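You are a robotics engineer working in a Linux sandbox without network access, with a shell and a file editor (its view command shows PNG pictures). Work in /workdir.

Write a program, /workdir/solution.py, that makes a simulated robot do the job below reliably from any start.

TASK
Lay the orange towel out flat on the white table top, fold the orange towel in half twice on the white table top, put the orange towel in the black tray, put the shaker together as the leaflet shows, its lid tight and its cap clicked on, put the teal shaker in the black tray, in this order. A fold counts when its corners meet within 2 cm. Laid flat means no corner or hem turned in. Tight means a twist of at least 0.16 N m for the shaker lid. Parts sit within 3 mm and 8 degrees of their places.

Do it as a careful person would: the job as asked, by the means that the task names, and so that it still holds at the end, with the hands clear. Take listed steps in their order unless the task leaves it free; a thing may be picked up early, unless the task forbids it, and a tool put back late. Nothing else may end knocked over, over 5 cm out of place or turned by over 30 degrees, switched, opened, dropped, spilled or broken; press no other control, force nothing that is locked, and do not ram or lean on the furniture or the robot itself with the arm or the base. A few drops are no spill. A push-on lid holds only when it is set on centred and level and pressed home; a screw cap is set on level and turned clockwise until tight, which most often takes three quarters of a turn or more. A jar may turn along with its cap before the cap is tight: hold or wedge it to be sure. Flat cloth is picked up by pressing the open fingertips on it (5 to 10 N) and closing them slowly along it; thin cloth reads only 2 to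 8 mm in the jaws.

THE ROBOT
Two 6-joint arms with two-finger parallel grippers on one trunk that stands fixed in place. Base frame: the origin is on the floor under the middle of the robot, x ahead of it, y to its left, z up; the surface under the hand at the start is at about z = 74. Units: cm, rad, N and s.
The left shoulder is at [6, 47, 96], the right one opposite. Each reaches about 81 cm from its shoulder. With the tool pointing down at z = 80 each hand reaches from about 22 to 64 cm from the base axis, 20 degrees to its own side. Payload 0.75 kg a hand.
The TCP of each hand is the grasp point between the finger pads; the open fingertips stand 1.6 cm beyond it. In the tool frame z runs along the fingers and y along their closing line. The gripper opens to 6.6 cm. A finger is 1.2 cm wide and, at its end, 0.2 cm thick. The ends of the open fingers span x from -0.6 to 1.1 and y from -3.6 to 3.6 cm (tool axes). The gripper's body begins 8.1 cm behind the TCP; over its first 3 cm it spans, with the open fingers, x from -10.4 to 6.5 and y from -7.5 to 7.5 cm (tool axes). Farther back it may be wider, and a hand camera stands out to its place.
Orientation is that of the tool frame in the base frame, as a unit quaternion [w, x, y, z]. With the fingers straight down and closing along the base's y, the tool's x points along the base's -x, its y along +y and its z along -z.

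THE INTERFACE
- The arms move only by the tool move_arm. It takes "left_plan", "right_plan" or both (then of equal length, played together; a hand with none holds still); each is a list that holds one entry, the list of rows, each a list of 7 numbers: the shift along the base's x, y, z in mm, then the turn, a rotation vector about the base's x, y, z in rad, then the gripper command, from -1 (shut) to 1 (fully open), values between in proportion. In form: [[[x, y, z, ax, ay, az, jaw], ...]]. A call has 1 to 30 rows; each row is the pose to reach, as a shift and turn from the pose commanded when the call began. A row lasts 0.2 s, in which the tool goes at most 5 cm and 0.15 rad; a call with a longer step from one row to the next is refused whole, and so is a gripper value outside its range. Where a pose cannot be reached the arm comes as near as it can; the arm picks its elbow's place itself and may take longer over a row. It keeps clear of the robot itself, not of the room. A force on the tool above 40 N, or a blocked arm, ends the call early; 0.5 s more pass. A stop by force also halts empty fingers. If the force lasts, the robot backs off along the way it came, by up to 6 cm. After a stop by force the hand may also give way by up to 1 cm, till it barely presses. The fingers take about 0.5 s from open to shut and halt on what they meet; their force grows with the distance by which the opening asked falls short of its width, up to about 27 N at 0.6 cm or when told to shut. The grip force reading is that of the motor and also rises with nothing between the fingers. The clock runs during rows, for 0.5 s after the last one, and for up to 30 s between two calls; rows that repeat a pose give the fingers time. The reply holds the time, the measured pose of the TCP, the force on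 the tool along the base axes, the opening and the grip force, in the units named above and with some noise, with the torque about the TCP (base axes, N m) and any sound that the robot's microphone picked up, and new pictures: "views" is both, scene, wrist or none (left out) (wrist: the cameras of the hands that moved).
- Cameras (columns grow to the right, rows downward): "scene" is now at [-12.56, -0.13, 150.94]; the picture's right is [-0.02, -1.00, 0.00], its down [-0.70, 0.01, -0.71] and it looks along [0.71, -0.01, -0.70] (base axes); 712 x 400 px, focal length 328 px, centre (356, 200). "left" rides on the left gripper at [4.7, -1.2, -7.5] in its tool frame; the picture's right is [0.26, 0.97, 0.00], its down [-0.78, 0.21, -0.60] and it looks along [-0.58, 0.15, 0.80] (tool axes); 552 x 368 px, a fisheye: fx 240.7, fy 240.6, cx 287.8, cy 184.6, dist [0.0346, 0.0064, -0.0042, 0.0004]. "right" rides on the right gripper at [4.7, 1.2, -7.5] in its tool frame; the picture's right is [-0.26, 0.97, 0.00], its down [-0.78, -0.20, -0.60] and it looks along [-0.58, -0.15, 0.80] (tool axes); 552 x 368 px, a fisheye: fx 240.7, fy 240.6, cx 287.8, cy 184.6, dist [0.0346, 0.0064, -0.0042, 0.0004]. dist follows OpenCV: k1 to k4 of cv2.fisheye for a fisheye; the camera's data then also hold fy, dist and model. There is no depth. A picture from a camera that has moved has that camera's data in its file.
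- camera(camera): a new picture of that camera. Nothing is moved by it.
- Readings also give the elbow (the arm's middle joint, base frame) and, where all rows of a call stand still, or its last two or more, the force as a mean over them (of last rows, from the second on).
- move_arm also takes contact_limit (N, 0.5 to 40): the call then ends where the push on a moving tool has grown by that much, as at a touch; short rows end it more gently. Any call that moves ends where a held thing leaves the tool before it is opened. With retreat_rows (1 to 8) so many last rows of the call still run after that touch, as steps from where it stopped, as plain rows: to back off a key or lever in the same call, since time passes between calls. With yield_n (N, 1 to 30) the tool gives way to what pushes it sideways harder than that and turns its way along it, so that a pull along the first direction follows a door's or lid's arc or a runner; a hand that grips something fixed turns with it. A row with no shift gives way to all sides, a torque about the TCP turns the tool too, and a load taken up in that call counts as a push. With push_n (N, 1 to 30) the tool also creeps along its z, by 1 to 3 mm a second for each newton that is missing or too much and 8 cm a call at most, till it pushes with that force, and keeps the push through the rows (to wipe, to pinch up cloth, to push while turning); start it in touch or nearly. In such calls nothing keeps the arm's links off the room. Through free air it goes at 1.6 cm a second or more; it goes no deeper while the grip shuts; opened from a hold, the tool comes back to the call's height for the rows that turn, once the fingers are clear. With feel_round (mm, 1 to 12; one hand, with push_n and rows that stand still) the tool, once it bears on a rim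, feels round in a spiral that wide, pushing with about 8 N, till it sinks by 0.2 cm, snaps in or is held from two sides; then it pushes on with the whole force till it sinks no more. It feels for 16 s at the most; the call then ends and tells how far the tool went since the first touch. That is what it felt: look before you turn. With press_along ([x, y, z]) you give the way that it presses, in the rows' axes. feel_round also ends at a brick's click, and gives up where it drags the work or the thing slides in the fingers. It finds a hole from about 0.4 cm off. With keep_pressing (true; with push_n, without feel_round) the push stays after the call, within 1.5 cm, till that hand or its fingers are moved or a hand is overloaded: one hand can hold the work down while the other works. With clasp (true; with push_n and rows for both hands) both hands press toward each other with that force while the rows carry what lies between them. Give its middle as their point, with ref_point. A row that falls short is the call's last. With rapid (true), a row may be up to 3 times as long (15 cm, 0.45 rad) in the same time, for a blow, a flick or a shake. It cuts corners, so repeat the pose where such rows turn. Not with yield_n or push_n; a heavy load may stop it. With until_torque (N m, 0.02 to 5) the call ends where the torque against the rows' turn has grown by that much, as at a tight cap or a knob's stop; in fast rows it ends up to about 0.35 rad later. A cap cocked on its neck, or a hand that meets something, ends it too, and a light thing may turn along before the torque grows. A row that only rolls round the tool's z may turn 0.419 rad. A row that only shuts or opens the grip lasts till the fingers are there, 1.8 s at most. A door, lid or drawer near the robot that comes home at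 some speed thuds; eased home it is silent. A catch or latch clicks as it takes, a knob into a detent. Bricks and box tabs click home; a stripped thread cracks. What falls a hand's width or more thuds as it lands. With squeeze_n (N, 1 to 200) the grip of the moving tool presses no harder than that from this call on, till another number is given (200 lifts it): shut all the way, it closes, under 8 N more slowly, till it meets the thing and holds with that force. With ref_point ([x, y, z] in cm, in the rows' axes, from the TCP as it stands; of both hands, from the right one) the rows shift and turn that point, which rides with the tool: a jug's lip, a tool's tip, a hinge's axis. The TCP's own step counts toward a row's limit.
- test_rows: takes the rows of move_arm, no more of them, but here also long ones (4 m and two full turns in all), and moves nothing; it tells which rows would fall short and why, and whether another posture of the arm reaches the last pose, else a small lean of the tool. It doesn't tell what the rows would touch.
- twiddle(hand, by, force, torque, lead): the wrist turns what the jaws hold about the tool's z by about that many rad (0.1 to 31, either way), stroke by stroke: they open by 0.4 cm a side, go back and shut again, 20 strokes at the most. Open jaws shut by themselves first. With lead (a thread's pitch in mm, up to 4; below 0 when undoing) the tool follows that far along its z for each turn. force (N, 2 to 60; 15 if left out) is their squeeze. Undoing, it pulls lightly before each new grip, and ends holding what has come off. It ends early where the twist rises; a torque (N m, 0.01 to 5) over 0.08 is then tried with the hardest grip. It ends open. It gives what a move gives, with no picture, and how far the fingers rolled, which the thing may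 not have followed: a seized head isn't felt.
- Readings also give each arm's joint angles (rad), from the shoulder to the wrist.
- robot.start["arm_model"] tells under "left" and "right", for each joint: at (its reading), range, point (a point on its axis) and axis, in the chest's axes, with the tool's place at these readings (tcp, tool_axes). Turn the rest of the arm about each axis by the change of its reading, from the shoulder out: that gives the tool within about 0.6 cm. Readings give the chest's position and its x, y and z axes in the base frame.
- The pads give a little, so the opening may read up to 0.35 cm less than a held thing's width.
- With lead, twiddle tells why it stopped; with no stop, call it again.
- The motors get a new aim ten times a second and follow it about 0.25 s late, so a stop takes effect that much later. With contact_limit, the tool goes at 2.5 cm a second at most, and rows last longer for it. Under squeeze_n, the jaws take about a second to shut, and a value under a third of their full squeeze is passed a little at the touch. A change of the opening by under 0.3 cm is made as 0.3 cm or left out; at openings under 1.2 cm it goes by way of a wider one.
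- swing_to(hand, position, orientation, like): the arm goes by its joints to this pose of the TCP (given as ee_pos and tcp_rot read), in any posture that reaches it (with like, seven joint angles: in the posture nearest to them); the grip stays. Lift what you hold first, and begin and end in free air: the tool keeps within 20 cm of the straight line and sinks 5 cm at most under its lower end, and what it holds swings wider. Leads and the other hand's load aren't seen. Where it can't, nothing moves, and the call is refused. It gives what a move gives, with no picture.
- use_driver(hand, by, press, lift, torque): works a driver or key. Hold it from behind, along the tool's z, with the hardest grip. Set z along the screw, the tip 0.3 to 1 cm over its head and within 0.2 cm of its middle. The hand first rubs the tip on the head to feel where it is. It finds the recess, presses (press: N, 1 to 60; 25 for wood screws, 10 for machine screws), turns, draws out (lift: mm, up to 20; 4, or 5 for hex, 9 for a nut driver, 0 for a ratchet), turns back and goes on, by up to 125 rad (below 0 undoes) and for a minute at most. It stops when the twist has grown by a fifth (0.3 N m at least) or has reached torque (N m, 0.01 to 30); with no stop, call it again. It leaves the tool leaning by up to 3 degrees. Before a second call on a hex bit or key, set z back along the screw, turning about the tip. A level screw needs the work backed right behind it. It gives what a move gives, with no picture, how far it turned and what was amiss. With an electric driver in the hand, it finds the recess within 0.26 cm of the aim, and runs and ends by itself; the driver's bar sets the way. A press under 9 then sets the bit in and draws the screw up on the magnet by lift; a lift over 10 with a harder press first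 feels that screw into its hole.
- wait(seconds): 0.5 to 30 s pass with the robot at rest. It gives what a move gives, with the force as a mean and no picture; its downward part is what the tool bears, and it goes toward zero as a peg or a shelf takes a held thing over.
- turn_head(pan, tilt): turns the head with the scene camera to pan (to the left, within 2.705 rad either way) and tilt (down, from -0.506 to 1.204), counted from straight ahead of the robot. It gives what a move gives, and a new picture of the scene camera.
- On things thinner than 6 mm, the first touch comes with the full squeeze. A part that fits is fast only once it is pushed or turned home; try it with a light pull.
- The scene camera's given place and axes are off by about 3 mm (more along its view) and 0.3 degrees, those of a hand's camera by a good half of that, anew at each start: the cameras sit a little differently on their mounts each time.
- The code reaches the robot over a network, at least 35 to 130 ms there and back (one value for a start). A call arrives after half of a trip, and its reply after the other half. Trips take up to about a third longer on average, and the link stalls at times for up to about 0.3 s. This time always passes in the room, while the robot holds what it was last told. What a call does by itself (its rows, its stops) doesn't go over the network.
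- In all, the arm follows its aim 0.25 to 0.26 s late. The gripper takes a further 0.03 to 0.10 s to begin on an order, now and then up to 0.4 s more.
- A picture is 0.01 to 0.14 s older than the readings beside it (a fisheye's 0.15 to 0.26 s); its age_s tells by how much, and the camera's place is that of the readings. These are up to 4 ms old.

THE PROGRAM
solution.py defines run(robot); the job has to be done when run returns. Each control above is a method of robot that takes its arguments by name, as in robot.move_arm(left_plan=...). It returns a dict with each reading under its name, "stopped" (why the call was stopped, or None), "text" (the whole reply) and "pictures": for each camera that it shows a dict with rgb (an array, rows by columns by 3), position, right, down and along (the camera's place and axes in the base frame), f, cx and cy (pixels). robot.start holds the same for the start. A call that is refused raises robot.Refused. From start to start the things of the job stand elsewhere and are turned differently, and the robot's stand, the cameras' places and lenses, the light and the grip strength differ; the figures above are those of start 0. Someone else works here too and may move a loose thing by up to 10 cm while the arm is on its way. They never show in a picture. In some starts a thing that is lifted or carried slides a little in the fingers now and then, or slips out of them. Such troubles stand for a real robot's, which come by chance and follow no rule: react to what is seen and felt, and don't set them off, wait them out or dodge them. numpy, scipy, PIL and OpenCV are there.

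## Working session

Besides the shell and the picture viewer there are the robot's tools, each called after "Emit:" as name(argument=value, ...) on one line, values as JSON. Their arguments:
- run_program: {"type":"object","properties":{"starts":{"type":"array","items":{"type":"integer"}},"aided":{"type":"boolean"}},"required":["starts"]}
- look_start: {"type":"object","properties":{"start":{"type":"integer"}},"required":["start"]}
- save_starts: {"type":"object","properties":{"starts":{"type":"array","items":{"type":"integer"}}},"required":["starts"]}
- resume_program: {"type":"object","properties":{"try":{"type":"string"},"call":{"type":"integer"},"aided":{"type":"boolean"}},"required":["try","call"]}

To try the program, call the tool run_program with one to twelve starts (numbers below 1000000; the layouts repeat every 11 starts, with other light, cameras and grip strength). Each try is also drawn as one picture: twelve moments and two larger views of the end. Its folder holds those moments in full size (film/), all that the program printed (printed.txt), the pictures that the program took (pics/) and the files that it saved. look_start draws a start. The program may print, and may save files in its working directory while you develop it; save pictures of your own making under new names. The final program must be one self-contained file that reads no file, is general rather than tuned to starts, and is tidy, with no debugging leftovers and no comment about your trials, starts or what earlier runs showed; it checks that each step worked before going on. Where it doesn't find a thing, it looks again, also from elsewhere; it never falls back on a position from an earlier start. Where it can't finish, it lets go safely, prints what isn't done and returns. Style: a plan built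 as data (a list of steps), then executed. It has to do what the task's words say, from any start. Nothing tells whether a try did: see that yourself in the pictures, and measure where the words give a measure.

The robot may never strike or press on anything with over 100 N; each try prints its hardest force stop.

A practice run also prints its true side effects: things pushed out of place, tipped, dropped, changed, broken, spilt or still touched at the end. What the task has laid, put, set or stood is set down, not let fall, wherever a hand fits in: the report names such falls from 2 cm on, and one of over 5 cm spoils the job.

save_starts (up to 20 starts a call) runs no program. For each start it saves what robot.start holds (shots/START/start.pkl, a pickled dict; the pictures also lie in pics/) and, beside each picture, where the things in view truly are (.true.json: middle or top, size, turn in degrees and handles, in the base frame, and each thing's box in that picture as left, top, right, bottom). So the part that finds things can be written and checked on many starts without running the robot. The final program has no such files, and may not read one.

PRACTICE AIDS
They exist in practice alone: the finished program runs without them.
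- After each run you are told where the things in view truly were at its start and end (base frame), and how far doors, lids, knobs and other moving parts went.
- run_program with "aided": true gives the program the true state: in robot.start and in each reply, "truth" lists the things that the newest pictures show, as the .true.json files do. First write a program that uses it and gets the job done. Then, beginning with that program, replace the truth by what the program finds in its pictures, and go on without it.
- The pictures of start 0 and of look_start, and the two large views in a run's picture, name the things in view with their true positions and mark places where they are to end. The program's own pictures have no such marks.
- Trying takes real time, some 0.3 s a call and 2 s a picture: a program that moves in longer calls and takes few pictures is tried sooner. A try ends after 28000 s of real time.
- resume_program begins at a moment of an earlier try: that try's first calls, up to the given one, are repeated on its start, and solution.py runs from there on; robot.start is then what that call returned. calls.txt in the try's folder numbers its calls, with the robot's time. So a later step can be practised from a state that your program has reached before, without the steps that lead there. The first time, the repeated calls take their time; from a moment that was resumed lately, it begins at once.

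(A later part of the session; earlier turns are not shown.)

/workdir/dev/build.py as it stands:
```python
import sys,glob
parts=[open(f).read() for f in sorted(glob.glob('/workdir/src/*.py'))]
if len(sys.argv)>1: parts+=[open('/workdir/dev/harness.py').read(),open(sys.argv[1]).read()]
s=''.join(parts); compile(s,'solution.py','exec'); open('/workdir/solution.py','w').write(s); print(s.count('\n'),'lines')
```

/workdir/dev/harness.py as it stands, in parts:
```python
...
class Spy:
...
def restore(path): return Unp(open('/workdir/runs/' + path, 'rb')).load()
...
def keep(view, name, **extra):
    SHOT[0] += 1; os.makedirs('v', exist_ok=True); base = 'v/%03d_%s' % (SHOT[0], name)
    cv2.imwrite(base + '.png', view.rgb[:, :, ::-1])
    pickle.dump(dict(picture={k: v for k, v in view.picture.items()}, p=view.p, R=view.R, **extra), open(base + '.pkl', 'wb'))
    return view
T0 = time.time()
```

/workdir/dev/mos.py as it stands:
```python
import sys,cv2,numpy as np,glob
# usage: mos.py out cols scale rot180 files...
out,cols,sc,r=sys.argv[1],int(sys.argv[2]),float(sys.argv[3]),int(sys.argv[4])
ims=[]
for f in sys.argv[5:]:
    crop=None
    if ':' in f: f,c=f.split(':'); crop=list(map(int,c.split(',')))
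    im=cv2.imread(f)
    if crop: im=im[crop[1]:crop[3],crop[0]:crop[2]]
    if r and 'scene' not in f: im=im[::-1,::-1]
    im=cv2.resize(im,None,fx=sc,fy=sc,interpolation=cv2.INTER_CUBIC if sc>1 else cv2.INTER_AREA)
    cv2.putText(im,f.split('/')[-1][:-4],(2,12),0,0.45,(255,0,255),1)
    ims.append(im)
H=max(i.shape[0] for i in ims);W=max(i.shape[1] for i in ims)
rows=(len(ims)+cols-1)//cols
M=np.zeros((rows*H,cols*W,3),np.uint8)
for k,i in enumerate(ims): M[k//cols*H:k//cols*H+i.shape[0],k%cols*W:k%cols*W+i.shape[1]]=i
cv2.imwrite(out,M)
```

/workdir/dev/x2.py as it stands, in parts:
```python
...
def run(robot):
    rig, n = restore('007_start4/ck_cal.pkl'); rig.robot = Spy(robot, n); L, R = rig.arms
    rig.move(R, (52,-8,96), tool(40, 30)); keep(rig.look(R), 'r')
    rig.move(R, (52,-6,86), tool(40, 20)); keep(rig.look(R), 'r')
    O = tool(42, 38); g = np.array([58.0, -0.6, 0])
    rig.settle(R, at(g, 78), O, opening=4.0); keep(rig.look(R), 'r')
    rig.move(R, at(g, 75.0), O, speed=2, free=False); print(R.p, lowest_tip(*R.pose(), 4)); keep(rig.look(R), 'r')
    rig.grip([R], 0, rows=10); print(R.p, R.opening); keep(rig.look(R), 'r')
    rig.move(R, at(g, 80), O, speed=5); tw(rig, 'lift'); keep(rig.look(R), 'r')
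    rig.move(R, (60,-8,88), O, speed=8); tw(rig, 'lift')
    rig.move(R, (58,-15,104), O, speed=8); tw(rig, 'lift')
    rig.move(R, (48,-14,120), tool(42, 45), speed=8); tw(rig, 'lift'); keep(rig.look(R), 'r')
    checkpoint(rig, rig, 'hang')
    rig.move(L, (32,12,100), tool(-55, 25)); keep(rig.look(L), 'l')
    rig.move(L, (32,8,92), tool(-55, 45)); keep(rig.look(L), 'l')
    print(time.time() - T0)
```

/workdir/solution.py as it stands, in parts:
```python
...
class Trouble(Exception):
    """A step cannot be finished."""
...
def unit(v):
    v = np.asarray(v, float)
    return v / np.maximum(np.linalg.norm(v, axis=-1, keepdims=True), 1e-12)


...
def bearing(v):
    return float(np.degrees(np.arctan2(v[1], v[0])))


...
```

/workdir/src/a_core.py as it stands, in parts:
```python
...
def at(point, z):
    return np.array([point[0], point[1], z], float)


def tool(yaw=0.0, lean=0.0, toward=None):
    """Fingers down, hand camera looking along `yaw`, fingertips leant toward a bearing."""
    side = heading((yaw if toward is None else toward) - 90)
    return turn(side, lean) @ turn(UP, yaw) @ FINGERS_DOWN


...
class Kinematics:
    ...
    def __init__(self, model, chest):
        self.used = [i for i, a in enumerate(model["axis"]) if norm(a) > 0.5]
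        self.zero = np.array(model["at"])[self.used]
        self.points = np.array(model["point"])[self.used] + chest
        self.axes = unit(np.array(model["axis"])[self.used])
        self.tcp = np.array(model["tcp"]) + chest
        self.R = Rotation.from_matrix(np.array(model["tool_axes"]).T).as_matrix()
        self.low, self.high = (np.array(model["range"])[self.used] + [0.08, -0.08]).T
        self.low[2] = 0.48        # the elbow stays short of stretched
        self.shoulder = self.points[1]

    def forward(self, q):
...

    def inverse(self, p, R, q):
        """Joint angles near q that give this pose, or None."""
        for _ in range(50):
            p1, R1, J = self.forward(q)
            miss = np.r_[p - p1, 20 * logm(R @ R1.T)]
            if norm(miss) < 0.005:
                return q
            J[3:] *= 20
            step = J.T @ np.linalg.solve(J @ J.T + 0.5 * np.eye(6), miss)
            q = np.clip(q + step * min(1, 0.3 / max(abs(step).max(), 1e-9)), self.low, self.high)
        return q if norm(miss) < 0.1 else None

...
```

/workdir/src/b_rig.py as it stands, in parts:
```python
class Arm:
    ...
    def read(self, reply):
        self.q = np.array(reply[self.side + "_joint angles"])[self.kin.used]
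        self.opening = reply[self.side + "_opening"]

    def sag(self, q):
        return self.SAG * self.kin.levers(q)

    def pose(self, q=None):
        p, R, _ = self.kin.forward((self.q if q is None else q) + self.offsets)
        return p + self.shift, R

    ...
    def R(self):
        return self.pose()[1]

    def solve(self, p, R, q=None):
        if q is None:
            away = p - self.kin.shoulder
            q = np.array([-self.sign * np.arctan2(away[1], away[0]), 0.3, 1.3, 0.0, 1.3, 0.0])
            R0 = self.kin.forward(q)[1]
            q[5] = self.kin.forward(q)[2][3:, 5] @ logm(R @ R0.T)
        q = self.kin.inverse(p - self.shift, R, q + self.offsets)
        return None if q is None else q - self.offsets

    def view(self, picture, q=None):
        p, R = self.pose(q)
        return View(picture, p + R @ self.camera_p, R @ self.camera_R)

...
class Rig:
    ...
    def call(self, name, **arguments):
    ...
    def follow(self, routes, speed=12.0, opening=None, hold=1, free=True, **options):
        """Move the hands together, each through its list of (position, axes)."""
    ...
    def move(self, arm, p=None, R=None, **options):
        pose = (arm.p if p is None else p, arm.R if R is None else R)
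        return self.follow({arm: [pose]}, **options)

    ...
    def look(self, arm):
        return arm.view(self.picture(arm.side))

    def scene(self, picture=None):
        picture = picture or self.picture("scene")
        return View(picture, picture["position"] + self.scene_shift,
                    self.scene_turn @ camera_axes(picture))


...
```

Emit:
resume_program(try="runs/007_start4", call=73, aided=true)

```text
start 4: the program crashed; ended at 172 s after 9 calls; force stops 0; side effects: none; picture: runs/009_start4/film.png
truly, at the start (base frame, cm): orange towel middle [62.3, 12.7, 76.5], its own corners [[65.9, 21.6, 74.3], [59.9, 7.1, 74.3], [56.4, -2.1, 74.3], [67.5, 23.1, 74.3]], 23% lying open; white table top top [59.5, -9.0, 74.0], turned -90.0 degrees; black tray top [50.0, -40.0, 74.4], turned -104.0 degrees; teal shaker middle [51.1, 17.7, 81.5], turned -92.0 degrees; whisk ball middle [33.6, 19.8, 75.8], turned -63.0 degrees; yellow strainer middle [31.3, 27.2, 75.1], turned -84.0 degrees; carry ring middle [44.0, 32.9, 74.4], turned 14.0 degrees; shaker lid middle [56.1, 28.0, 76.3], turned 105.0 degrees; spout cap middle [41.4, 14.7, 74.8], turned 89.0 degrees; orange seal cup middle [41.5, 57.3, 74.6], turned -90.0 degrees; coil spring middle [46.5, 57.2, 74.7], turned -90.0 degrees; orange seal cup middle [41.5, 51.8, 74.6], turned -90.0 degrees; screw bonnet middle [52.5, 57.8, 74.8], turned 90.0 degrees; tap body middle [51.8, 90.8, 77.2], turned -90.0 degrees; valve stem middle [43.0, 96.7, 78.1], turned -90.0 degrees; screw bonnet middle [52.5, 50.8, 74.8], turned 90.0 degrees
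truly, at the end (base frame, cm): orange towel middle [62.3, 12.7, 76.5], its own corners [[65.9, 21.6, 74.3], [59.9, 7.1, 74.3], [56.4, -2.1, 74.3], [67.5, 23.1, 74.3]], 23% lying open; white table top top [59.5, -9.0, 74.0], turned -90.0 degrees; teal shaker middle [51.1, 17.7, 81.5], turned -92.0 degrees; whisk ball middle [33.6, 19.8, 75.8], turned -63.0 degrees; yellow strainer middle [31.3, 27.2, 75.1], turned -84.0 degrees; carry ring middle [44.0, 32.9, 74.4], turned 14.0 degrees; shaker lid middle [56.1, 28.0, 76.3], turned 105.0 degrees; spout cap middle [41.4, 14.7, 74.8], turned 89.0 degrees; shaker leaflet middle [76.8, 7.2, 87.3], turned -100.0 degrees; orange seal cup middle [41.5, 57.3, 74.6], turned -90.0 degrees; orange seal cup middle [41.5, 51.8, 74.6], turned -90.0 degrees; blue tap lever middle [42.7, 44.7, 74.8], turned -90.0 degrees; coil spring middle [46.5, 57.2, 74.7], turned -90.0 degrees; coil spring middle [46.5, 51.7, 74.7], turned -90.0 degrees; screw bonnet middle [52.5, 57.8, 74.8], turned 90.0 degrees; screw bonnet middle [52.5, 50.8, 74.8], turned 90.0 degrees
Traceback (most recent call last):
  File "solution.py", line 503, in run
    rig.move(R, at(g, 75.0), O, speed=2, free=False); print(R.p, lowest_tip(*R.pose(), 4)); keep(rig.look(R), 'r')
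    ~~~~~~~~^^^^^^^^^^^^^^^^^^^^^^^^^^^^^^^^^^^^^^^^
  File "solution.py", line 336, in move
    return self.follow({arm: [pose]}, **options)
           ~~~~~~~~~~~^^^^^^^^^^^^^^^^^^^^^^^^^^
  File "solution.py", line 322, in follow
    commands[arm] = (arm.aims(path), [jaw] * len(path))
                     ~~~~~~~~^^^^^^
  File "solution.py", line 225, in aims
    raise Trouble(f"the {self.side} hand cannot reach {np.round(p)}")
<run_path>.Trouble: the right hand cannot reach [58. -1. 75.]
```

```bash
cd /workdir; P=$(ls -d runs/*/ | tail -1)v; python3 dev/mos.py tmp/a.png 3 1 1 $(ls $P/*_r.png $P/*_l.png | head -10 | sed 8d);  python3 dev/mos.py tmp/b.png 4 1.3 1 $(for f in $P/*scene.png; do echo $f:220,0,530,300; done)
```

```text
ls: cannot access 'runs/009_start4/v/*_l.png': No such file or directory
[ WARN:0@0.006] global loadsave.cpp:275 findDecoder imread_('runs/009_start4/v/*scene.png'): can't open/read file: check file path/integrity
Traceback (most recent call last):
  File "/workdir/dev/mos.py", line 9, in <module>
    if crop: im=im[crop[1]:crop[3],crop[0]:crop[2]]
                ~~^^^^^^^^^^^^^^^^^^^^^^^^^^^^^^^^^
TypeError: 'NoneType' object is not subscriptable
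```

```bash
cd /workdir; python3 - <<'E'
s=open('src/a_core.py').read()
s=s.replace("def inverse(self, p, R, q):","def inverse(self, p, R, q, offsets):").replace("p1, R1, J = self.forward(q)\n","p1, R1, J = self.forward(q + offsets)\n").replace("[0.08, -0.08]","[0.02, -0.02]")
open('src/a_core.py','w').write(s)
s=open('src/b_rig.py').read()
s=s.replace("""        q = self.kin.inverse(p - self.shift, R, q + self.offsets)
        return None if q is None else q - self.offsets
""","""        return self.kin.inverse(p - self.shift, R, q, self.offsets)
""")
open('src/b_rig.py','w').write(s)
s=open('dev/x2.py').read()
s=s.replace("L, R = rig.arms\n","L, R = rig.arms\n    for a in rig.arms: a.kin.high += .06; a.kin.low -= .06; a.kin.low[2] = .48\n").replace('tool(42, 38)','tool(42, 40)').replace('[58.0, -0.6, 0]','[57.3, -1.0, 0]').replace("at(g, 75.0)","at(g, 74.9)")
open('dev/x2.py','w').write(s)
E
python3 dev/build.py dev/x2.py
```

```text
512 lines
```

Emit:
resume_program(try="runs/007_start4", call=73, aided=true)

```text
start 4: the program ran to its end; ended at 198 s after 27 calls; force stops 0; side effects: guest towel is still touched; picture: runs/010_start4/film.png
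truly, at the start (base frame, cm): orange towel middle [62.3, 12.7, 76.5], its own corners [[65.9, 21.6, 74.3], [59.9, 7.1, 74.3], [56.4, -2.1, 74.3], [67.5, 23.1, 74.3]], 23% lying open; white table top top [59.5, -9.0, 74.0], turned -90.0 degrees; black tray top [50.0, -40.0, 74.4], turned -104.0 degrees; teal shaker middle [51.1, 17.7, 81.5], turned -92.0 degrees; whisk ball middle [33.6, 19.8, 75.8], turned -63.0 degrees; yellow strainer middle [31.3, 27.2, 75.1], turned -84.0 degrees; carry ring middle [44.0, 32.9, 74.4], turned 14.0 degrees; shaker lid middle [56.1, 28.0, 76.3], turned 105.0 degrees; spout cap middle [41.4, 14.7, 74.8], turned 89.0 degrees; orange seal cup middle [41.5, 57.3, 74.6], turned -90.0 degrees; coil spring middle [46.5, 57.2, 74.7], turned -90.0 degrees; orange seal cup middle [41.5, 51.8, 74.6], turned -90.0 degrees; screw bonnet middle [52.5, 57.8, 74.8], turned 90.0 degrees; tap body middle [51.8, 90.8, 77.2], turned -90.0 degrees; valve stem middle [43.0, 96.7, 78.1], turned -90.0 degrees; screw bonnet middle [52.5, 50.8, 74.8], turned 90.0 degrees
truly, at the end (base frame, cm): orange towel middle [50.9, -11.6, 94.0], its own corners [[57.9, -8.3, 74.3], [48.5, -19.0, 95.7], [47.5, -14.8, 120.5], [57.1, -9.2, 79.2]], 10% lying open; black tray top [50.0, -40.0, 74.4], turned -104.0 degrees; teal shaker middle [51.1, 17.7, 81.5], turned -92.0 degrees; whisk ball middle [33.6, 19.8, 75.8], turned -63.0 degrees; yellow strainer middle [31.3, 27.2, 75.1], turned -84.0 degrees; carry ring middle [44.0, 32.9, 74.4], turned 14.0 degrees; shaker lid middle [56.1, 28.0, 76.3], turned 105.0 degrees; spout cap middle [41.4, 14.7, 74.8], turned 89.0 degrees; blue tap lever middle [42.7, 44.7, 74.8], turned -90.0 degrees; shaker leaflet middle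 [76.8, 7.2, 87.3], turned -100.0 degrees
[57.78 -0.65 76.18] 74.77056913984728
[57.98 -0.7  76.2 ] 0.49
lift [[65.9, 21.6, 74.3], [59.9, 7.1, 74.3], [56.5, -1.9, 79.1], [67.5, 23.1, 74.3]] 0.23 82.3 open 6.58 0.49
lift [[65.0, 18.8, 74.3], [58.7, 3.0, 74.3], [59.2, -8.8, 87.3], [66.5, 20.2, 74.3]] 0.24 87.3 open 6.58 0.48
lift [[61.7, 6.2, 74.3], [58.1, -18.6, 78.8], [57.2, -15.8, 103.8], [63.0, 7.8, 74.3]] 0.21 103.8 open 6.58 0.48
lift [[57.9, -8.3, 74.3], [48.0, -19.1, 95.4], [47.5, -14.8, 120.2], [57.5, -10.4, 78.8]] 0.1 120.2 open 6.58 0.48
== checkpoint hang call 96 t 190.5 real 41
52.52464985847473
```

```bash
cd /workdir; P=$(ls -d runs/*/ | tail -1)v; python3 dev/mos.py tmp/a.png 3 1 1 $(ls $P/*_r.png $P/*_l.png | head -10);  python3 dev/mos.py tmp/b.png 4 1.3 1 $(for f in $P/*scene.png; do echo $f:220,0,530,300; done)
```

```text
(no output)
```

View /workdir/tmp/a.png

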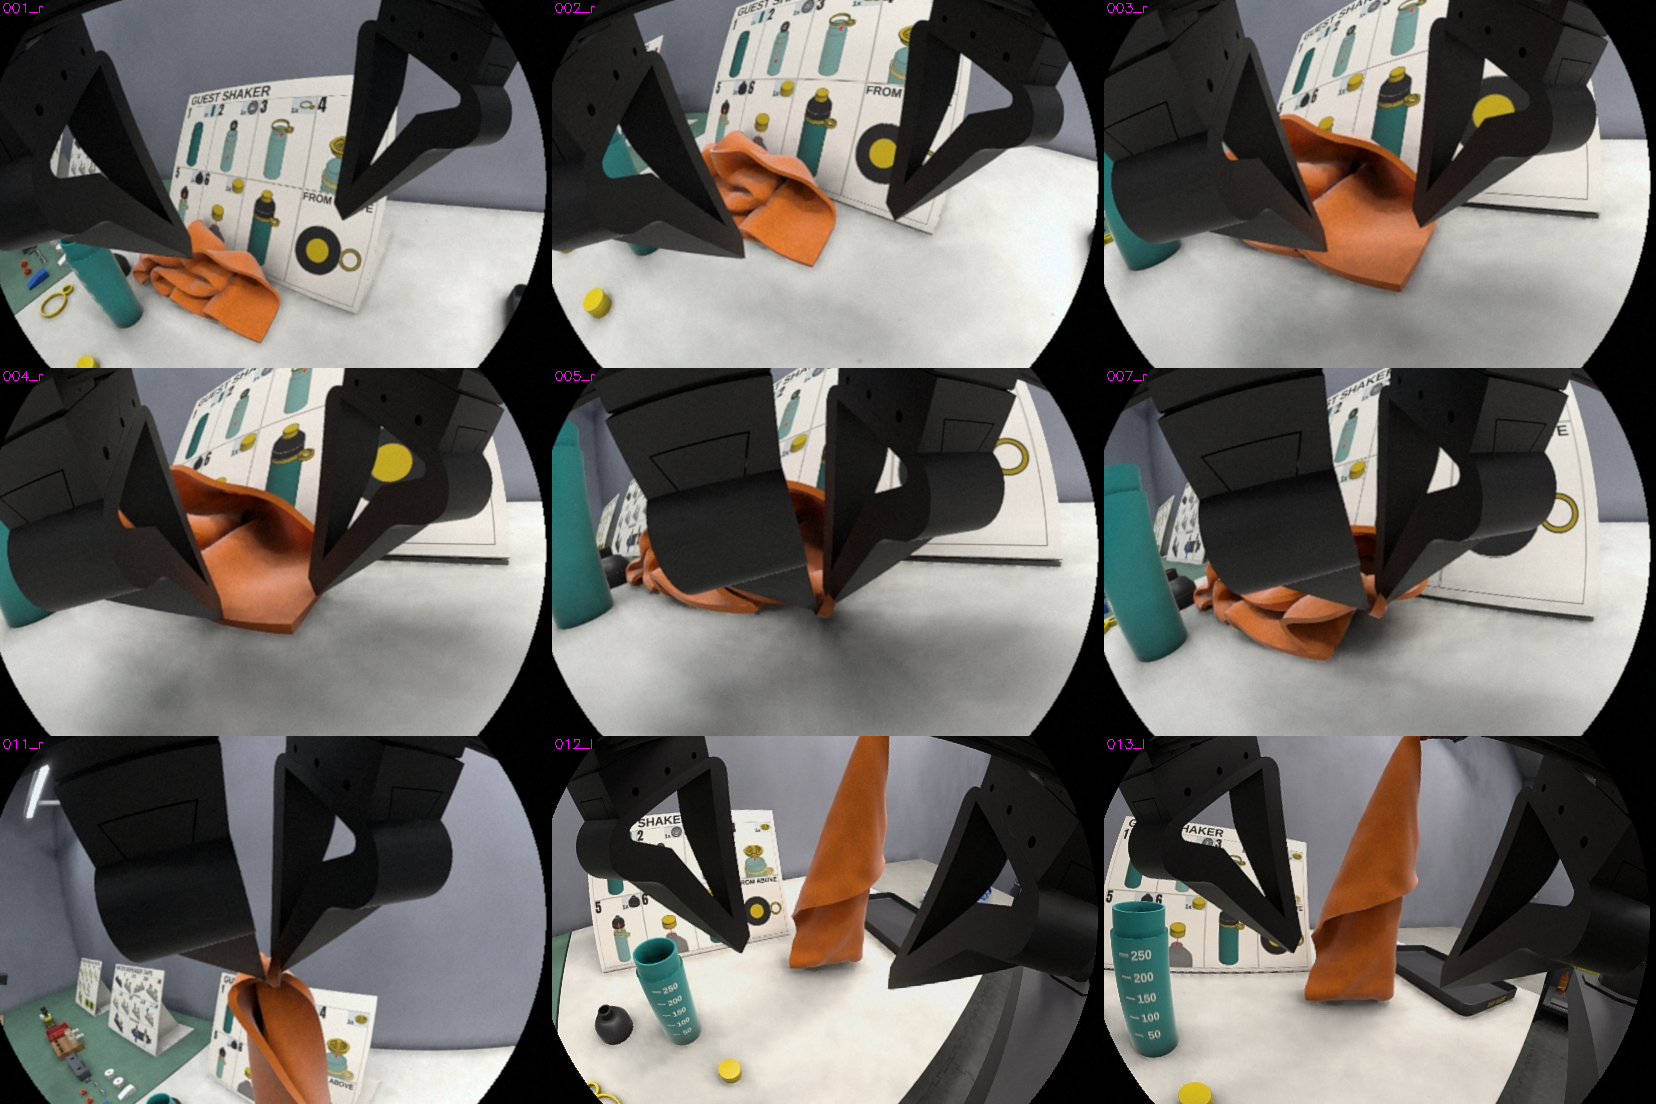

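View /workdir/tmp/b.png

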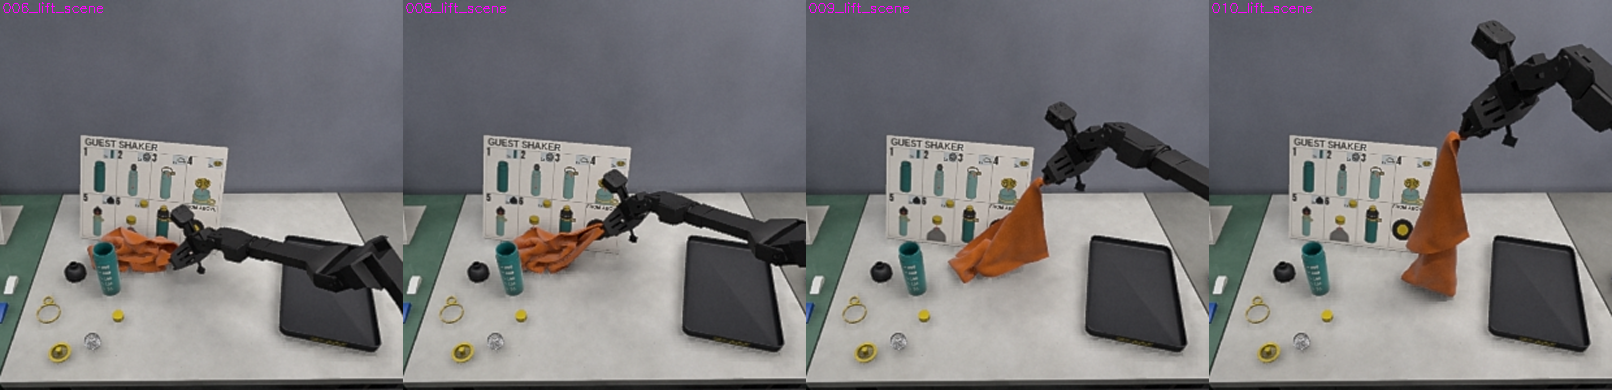

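```bash
cd /workdir; tail -3 runs/010_start4/calls.txt
cat > dev/x3.py <<'E'
def tw(rig, tag):
    v = keep(rig.scene(), tag + '_scene'); t = rig.robot.truth['orange towel']; print(tag, t['own_corners'], t['lies_open'], t['top_z'], 'open', rig.left.opening, rig.right.opening)
def run(robot):
    rig, n = restore('010_start4/ck_hang.pkl'); rig.robot = Spy(robot, n); L, R = rig.arms
    rig.move(R, (48,-12,131), tool(42, 55), speed=10); rig.call('wait', seconds=2); tw(rig, 'free')
    rig.move(L, (30,16,100), tool(-55, 45)); keep(rig.look(L), 'l')
    p, O = R.pose()
    rig.follow({R: [(p + [0,0,d], O) for d in (-5,0,-5,0,-5,0)]}, speed=24); rig.call('wait', seconds=2);  tw(rig, 'shaken'); keep(rig.look(L), 'l')
    rig.follow({R: [((42,2,127), tool(50,65)), ((42,-6,118), tool(50,50)), ((42,-20,100), tool(45,35)), ((42,-36,88), tool(45,25))]}, speed=12); tw(rig, 'drag')
    rig.move(L, (36,12,98), tool(-55, 5)); keep(rig.look(L), 'l')
    print(time.time() - T0)
E
python3 dev/build.py dev/x3.py
```

```text
98 196.2 s camera
99 198.0 s move_arm
100 198.0 s camera
504 lines
```

Emit:
resume_program(try="runs/010_start4", call=96, aided=true)

```text
start 4: the program crashed; ended at 191 s after 0 calls; force stops 0; side effects: guest towel is still touched; picture: runs/011_start4/film.png
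truly, at the start (base frame, cm): orange towel middle [62.3, 12.7, 76.5], its own corners [[65.9, 21.6, 74.3], [59.9, 7.1, 74.3], [56.4, -2.1, 74.3], [67.5, 23.1, 74.3]], 23% lying open; white table top top [59.5, -9.0, 74.0], turned -90.0 degrees; black tray top [50.0, -40.0, 74.4], turned -104.0 degrees; teal shaker middle [51.1, 17.7, 81.5], turned -92.0 degrees; whisk ball middle [33.6, 19.8, 75.8], turned -63.0 degrees; yellow strainer middle [31.3, 27.2, 75.1], turned -84.0 degrees; carry ring middle [44.0, 32.9, 74.4], turned 14.0 degrees; shaker lid middle [56.1, 28.0, 76.3], turned 105.0 degrees; spout cap middle [41.4, 14.7, 74.8], turned 89.0 degrees; orange seal cup middle [41.5, 57.3, 74.6], turned -90.0 degrees; coil spring middle [46.5, 57.2, 74.7], turned -90.0 degrees; orange seal cup middle [41.5, 51.8, 74.6], turned -90.0 degrees; screw bonnet middle [52.5, 57.8, 74.8], turned 90.0 degrees; tap body middle [51.8, 90.8, 77.2], turned -90.0 degrees; valve stem middle [43.0, 96.7, 78.1], turned -90.0 degrees; screw bonnet middle [52.5, 50.8, 74.8], turned 90.0 degrees
truly, at the end (base frame, cm): orange towel middle [51.0, -11.9, 93.8], its own corners [[57.9, -8.3, 74.3], [48.0, -19.3, 95.4], [47.5, -14.8, 120.2], [57.5, -10.3, 78.9]], 10% lying open; black tray top [50.0, -40.0, 74.4], turned -104.0 degrees; teal shaker middle [51.1, 17.7, 81.5], turned -92.0 degrees; whisk ball middle [33.6, 19.8, 75.8], turned -63.0 degrees; yellow strainer middle [31.3, 27.2, 75.1], turned -84.0 degrees; carry ring middle [44.0, 32.9, 74.4], turned 14.0 degrees; shaker lid middle [56.1, 28.0, 76.3], turned 105.0 degrees; spout cap middle [41.4, 14.7, 74.8], turned 89.0 degrees; orange seal cup middle [41.5, 57.3, 74.6], turned -90.0 degrees; orange seal cup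 middle [41.5, 51.8, 74.6], turned -90.0 degrees; blue tap lever middle [42.7, 44.7, 74.8], turned -90.0 degrees; coil spring middle [46.5, 57.2, 74.7], turned -90.0 degrees; coil spring middle [46.5, 51.7, 74.7], turned -90.0 degrees; screw bonnet middle [52.5, 57.8, 74.8], turned 90.0 degrees; screw bonnet middle [52.5, 50.8, 74.8], turned 90.0 degrees; white tap lever middle [51.7, 44.7, 74.8], turned -90.0 degrees
Traceback (most recent call last):
  File "solution.py", line 498, in run
    rig.move(R, (48,-12,131), tool(42, 55), speed=10); rig.call('wait', seconds=2); tw(rig, 'free')
    ~~~~~~~~^^^^^^^^^^^^^^^^^^^^^^^^^^^^^^^^^^^^^^^^^
  File "solution.py", line 335, in move
    return self.follow({arm: [pose]}, **options)
           ~~~~~~~~~~~^^^^^^^^^^^^^^^^^^^^^^^^^^
  File "solution.py", line 321, in follow
    commands[arm] = (arm.aims(path), [jaw] * len(path))
                     ~~~~~~~~^^^^^^
  File "solution.py", line 224, in aims
    raise Trouble(f"the {self.side} hand cannot reach {np.round(p)}")
<run_path>.Trouble: the right hand cannot reach [ 48. -12. 131.]
```

```bash
cd /workdir; P=$(ls -d runs/*/ | tail -1)v; python3 dev/mos.py tmp/a.png 3 1 1 $(ls $P/*_l.png | head -10) $(for f in $P/*scene.png; do echo $f:150,0,650,368; done)
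```

```text
ls: cannot access 'runs/011_start4/v/*_l.png': No such file or directory
[ WARN:0@0.006] global loadsave.cpp:275 findDecoder imread_('runs/011_start4/v/*scene.png'): can't open/read file: check file path/integrity
Traceback (most recent call last):
  File "/workdir/dev/mos.py", line 9, in <module>
    if crop: im=im[crop[1]:crop[3],crop[0]:crop[2]]
                ~~^^^^^^^^^^^^^^^^^^^^^^^^^^^^^^^^^
TypeError: 'NoneType' object is not subscriptable
```

View /workdir/tmp/a.png

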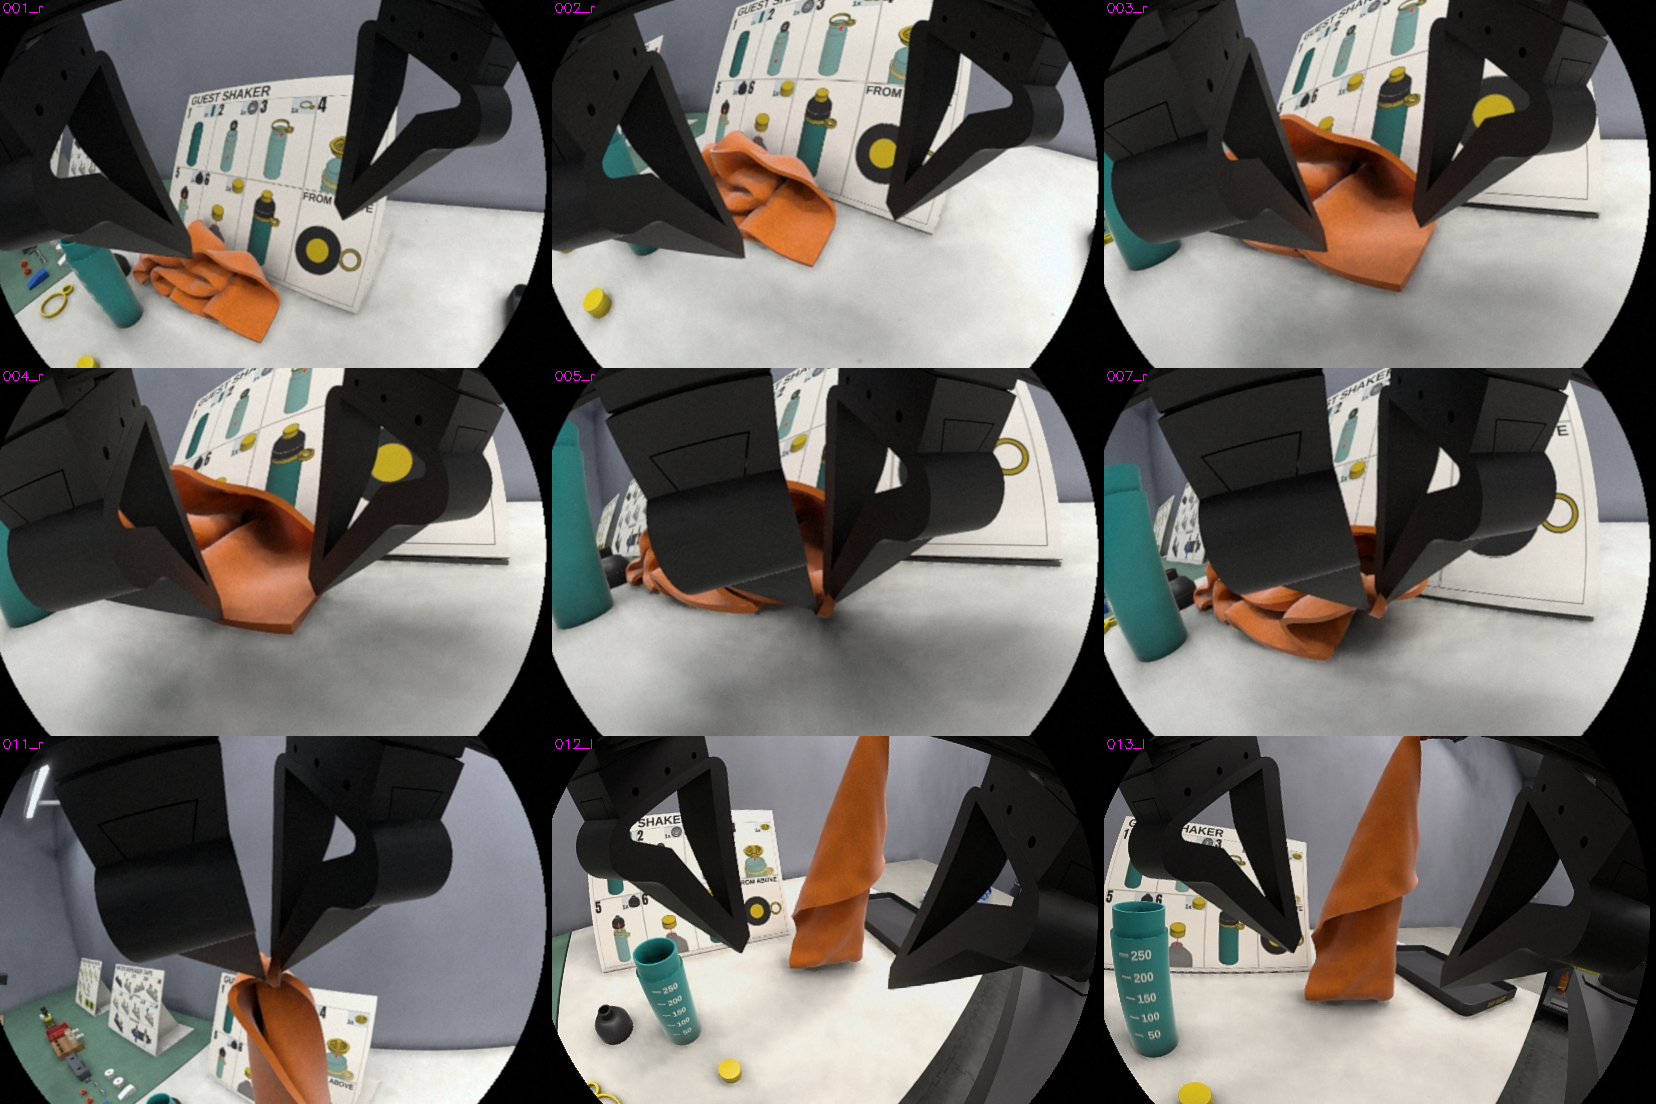

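```bash
cd /workdir; python3 - <<'E'
s=open('src/b_rig.py').read()
s=s.replace('''    def view(self, picture, q=None):''','''    def outward(self, p):
        return bearing(p[:2] - self.kin.shoulder[:2])

    def reaches(self, p, R, spare=1.0):
        p = np.asarray(p, float)
        return self.solve(p + spare * unit(p - self.kin.shoulder), R) is not None

    def leaning(self, points, yaw=None, least=0, most=90):
        """The most upright tool that reaches all these points."""
        points = np.atleast_2d(np.asarray(points, float))
        yaw = self.outward(points[0]) if yaw is None else yaw
        for lean in np.arange(least, most + 1, 3):
            if all(self.reaches(p, tool(yaw, lean)) for p in points):
                return tool(yaw, lean)
        raise Trouble(f"the {self.side} hand cannot reach {np.round(points[0])}")

    def view(self, picture, q=None):''')
open('src/b_rig.py','w').write(s)
s=open('dev/mos.py').read()
s=s.replace("ims=[]\n","import os\nif os.path.exists(out): os.remove(out)\nims=[]\n")
open('dev/mos.py','w').write(s)
E
cat > dev/dry.py <<'E'
# kinematic dry run of solution.py: catches reach errors and typos in open-loop experiments
import runpy,pickle,os,numpy as np,copy
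os.makedirs('/workdir/tmp/dry',exist_ok=True); os.chdir('/workdir/tmp/dry')
g=runpy.run_path('/workdir/solution.py'); G=g['run'].__globals__
import json
start=pickle.load(open('/workdir/shots/4/start.pkl','rb')); start['truth']=json.load(open('/workdir/shots/0/pics/000_scene.true.json'))['things']
rigs=[]
old=G['Rig'].send
def send(self,commands,free=True,**o):
    for arm,(aims,jaws) in commands.items():
        arm.aim=aims[-1]; arm.jaw=jaws[-1]; arm.q=arm.aim-arm.sag(arm.aim)
    self.reply=start; return True
G['Rig'].send=send
G['Rig'].call=lambda self,name,**k: start
class R:
    Refused=ValueError
    def camera(s,camera): return start
R.start=start
g['run'](R()); print('dry ok')
E
python3 - <<'E'
s=open('/workdir/dev/x3.py').read()
s=s.replace("rig.move(R, (48,-12,131), tool(42, 55), speed=10)","rig.move(R, (44,-14,131), R.leaning((44,-14,131), least=45), speed=10)")
s=s.replace("((42,2,127), tool(50,65))","((42,0,127), tool(50,85))").replace("tool(50,50))","tool(50,60))")
open('/workdir/dev/x3.py','w').write(s)
E
python3 dev/build.py dev/x3.py; python3 dev/dry.py | tail -1
```

```text
520 lines
dry ok
```

Emit:
resume_program(try="runs/010_start4", call=96, aided=true)

```text
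start 4: the program ran to its end; ended at 217 s after 14 calls; force stops 0; side effects: guest towel is still touched; picture: runs/012_start4/film.png
truly, at the start (base frame, cm): orange towel middle [62.3, 12.7, 76.5], its own corners [[65.9, 21.6, 74.3], [59.9, 7.1, 74.3], [56.4, -2.1, 74.3], [67.5, 23.1, 74.3]], 23% lying open; white table top top [59.5, -9.0, 74.0], turned -90.0 degrees; black tray top [50.0, -40.0, 74.4], turned -104.0 degrees; teal shaker middle [51.1, 17.7, 81.5], turned -92.0 degrees; whisk ball middle [33.6, 19.8, 75.8], turned -63.0 degrees; yellow strainer middle [31.3, 27.2, 75.1], turned -84.0 degrees; carry ring middle [44.0, 32.9, 74.4], turned 14.0 degrees; shaker lid middle [56.1, 28.0, 76.3], turned 105.0 degrees; spout cap middle [41.4, 14.7, 74.8], turned 89.0 degrees; orange seal cup middle [41.5, 57.3, 74.6], turned -90.0 degrees; coil spring middle [46.5, 57.2, 74.7], turned -90.0 degrees; orange seal cup middle [41.5, 51.8, 74.6], turned -90.0 degrees; screw bonnet middle [52.5, 57.8, 74.8], turned 90.0 degrees; tap body middle [51.8, 90.8, 77.2], turned -90.0 degrees; valve stem middle [43.0, 96.7, 78.1], turned -90.0 degrees; screw bonnet middle [52.5, 50.8, 74.8], turned 90.0 degrees
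truly, at the end (base frame, cm): orange towel middle [41.6, -14.7, 76.4], its own corners [[41.7, 8.8, 74.3], [31.2, -17.8, 74.4], [41.8, -35.8, 88.1], [48.9, -8.8, 74.3]], 37% lying open; white table top top [59.5, -9.0, 74.0], turned -90.0 degrees; black tray top [50.0, -40.0, 74.4], turned -104.0 degrees; teal shaker middle [51.1, 17.7, 81.5], turned -92.0 degrees; whisk ball middle [33.6, 19.8, 75.8], turned -63.0 degrees; yellow strainer middle [31.3, 27.2, 75.1], turned -84.0 degrees; carry ring middle [44.0, 32.9, 74.4], turned 14.0 degrees; shaker lid middle [56.1, 28.0, 76.3], turned 105.0 degrees; spout cap middle [41.4, 14.7, 74.8], turned 89.0 degrees; black tray middle [50.0, -40.0, 75.4], turned -104.0 degrees; folded blue t-shirt middle [44.5, -72.7, 79.2], turned -90.0 degrees; folded blue t-shirt middle [44.5, -73.2, 77.1], turned -89.0 degrees; folded blue t-shirt middle [44.5, -72.7, 75.0], turned -91.0 degrees; blue tap lever middle [42.7, 44.7, 74.8], turned -90.0 degrees; shaker leaflet middle [76.8, 7.2, 87.3], turned -100.0 degrees; white tap lever middle [51.7, 44.7, 74.8], turned -90.0 degrees
free [[46.3, -9.5, 78.6], [45.0, -19.0, 106.4], [43.7, -14.5, 131.3], [53.8, -8.4, 90.1]] 0.1 131.3 open 6.58 0.48
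shaken [[45.6, -9.5, 77.5], [44.3, -18.1, 105.3], [44.0, -13.8, 130.6], [53.6, -8.6, 88.9]] 0.1 130.6 open 6.58 0.48
drag [[41.7, 8.8, 74.3], [31.3, -17.8, 74.4], [41.9, -35.8, 88.2], [48.9, -8.7, 74.3]] 0.37 88.2 open 6.58 0.48
42.98907923698425
```

```bash
cd /workdir; P=$(ls -d runs/*/ | tail -1)v; python3 dev/mos.py tmp/a.png 3 .9 1 $(ls $P/*_l.png | head -10) $(for f in $P/*scene.png; do echo $f:150,0,650,368; done)
```

```text
(no output)
```

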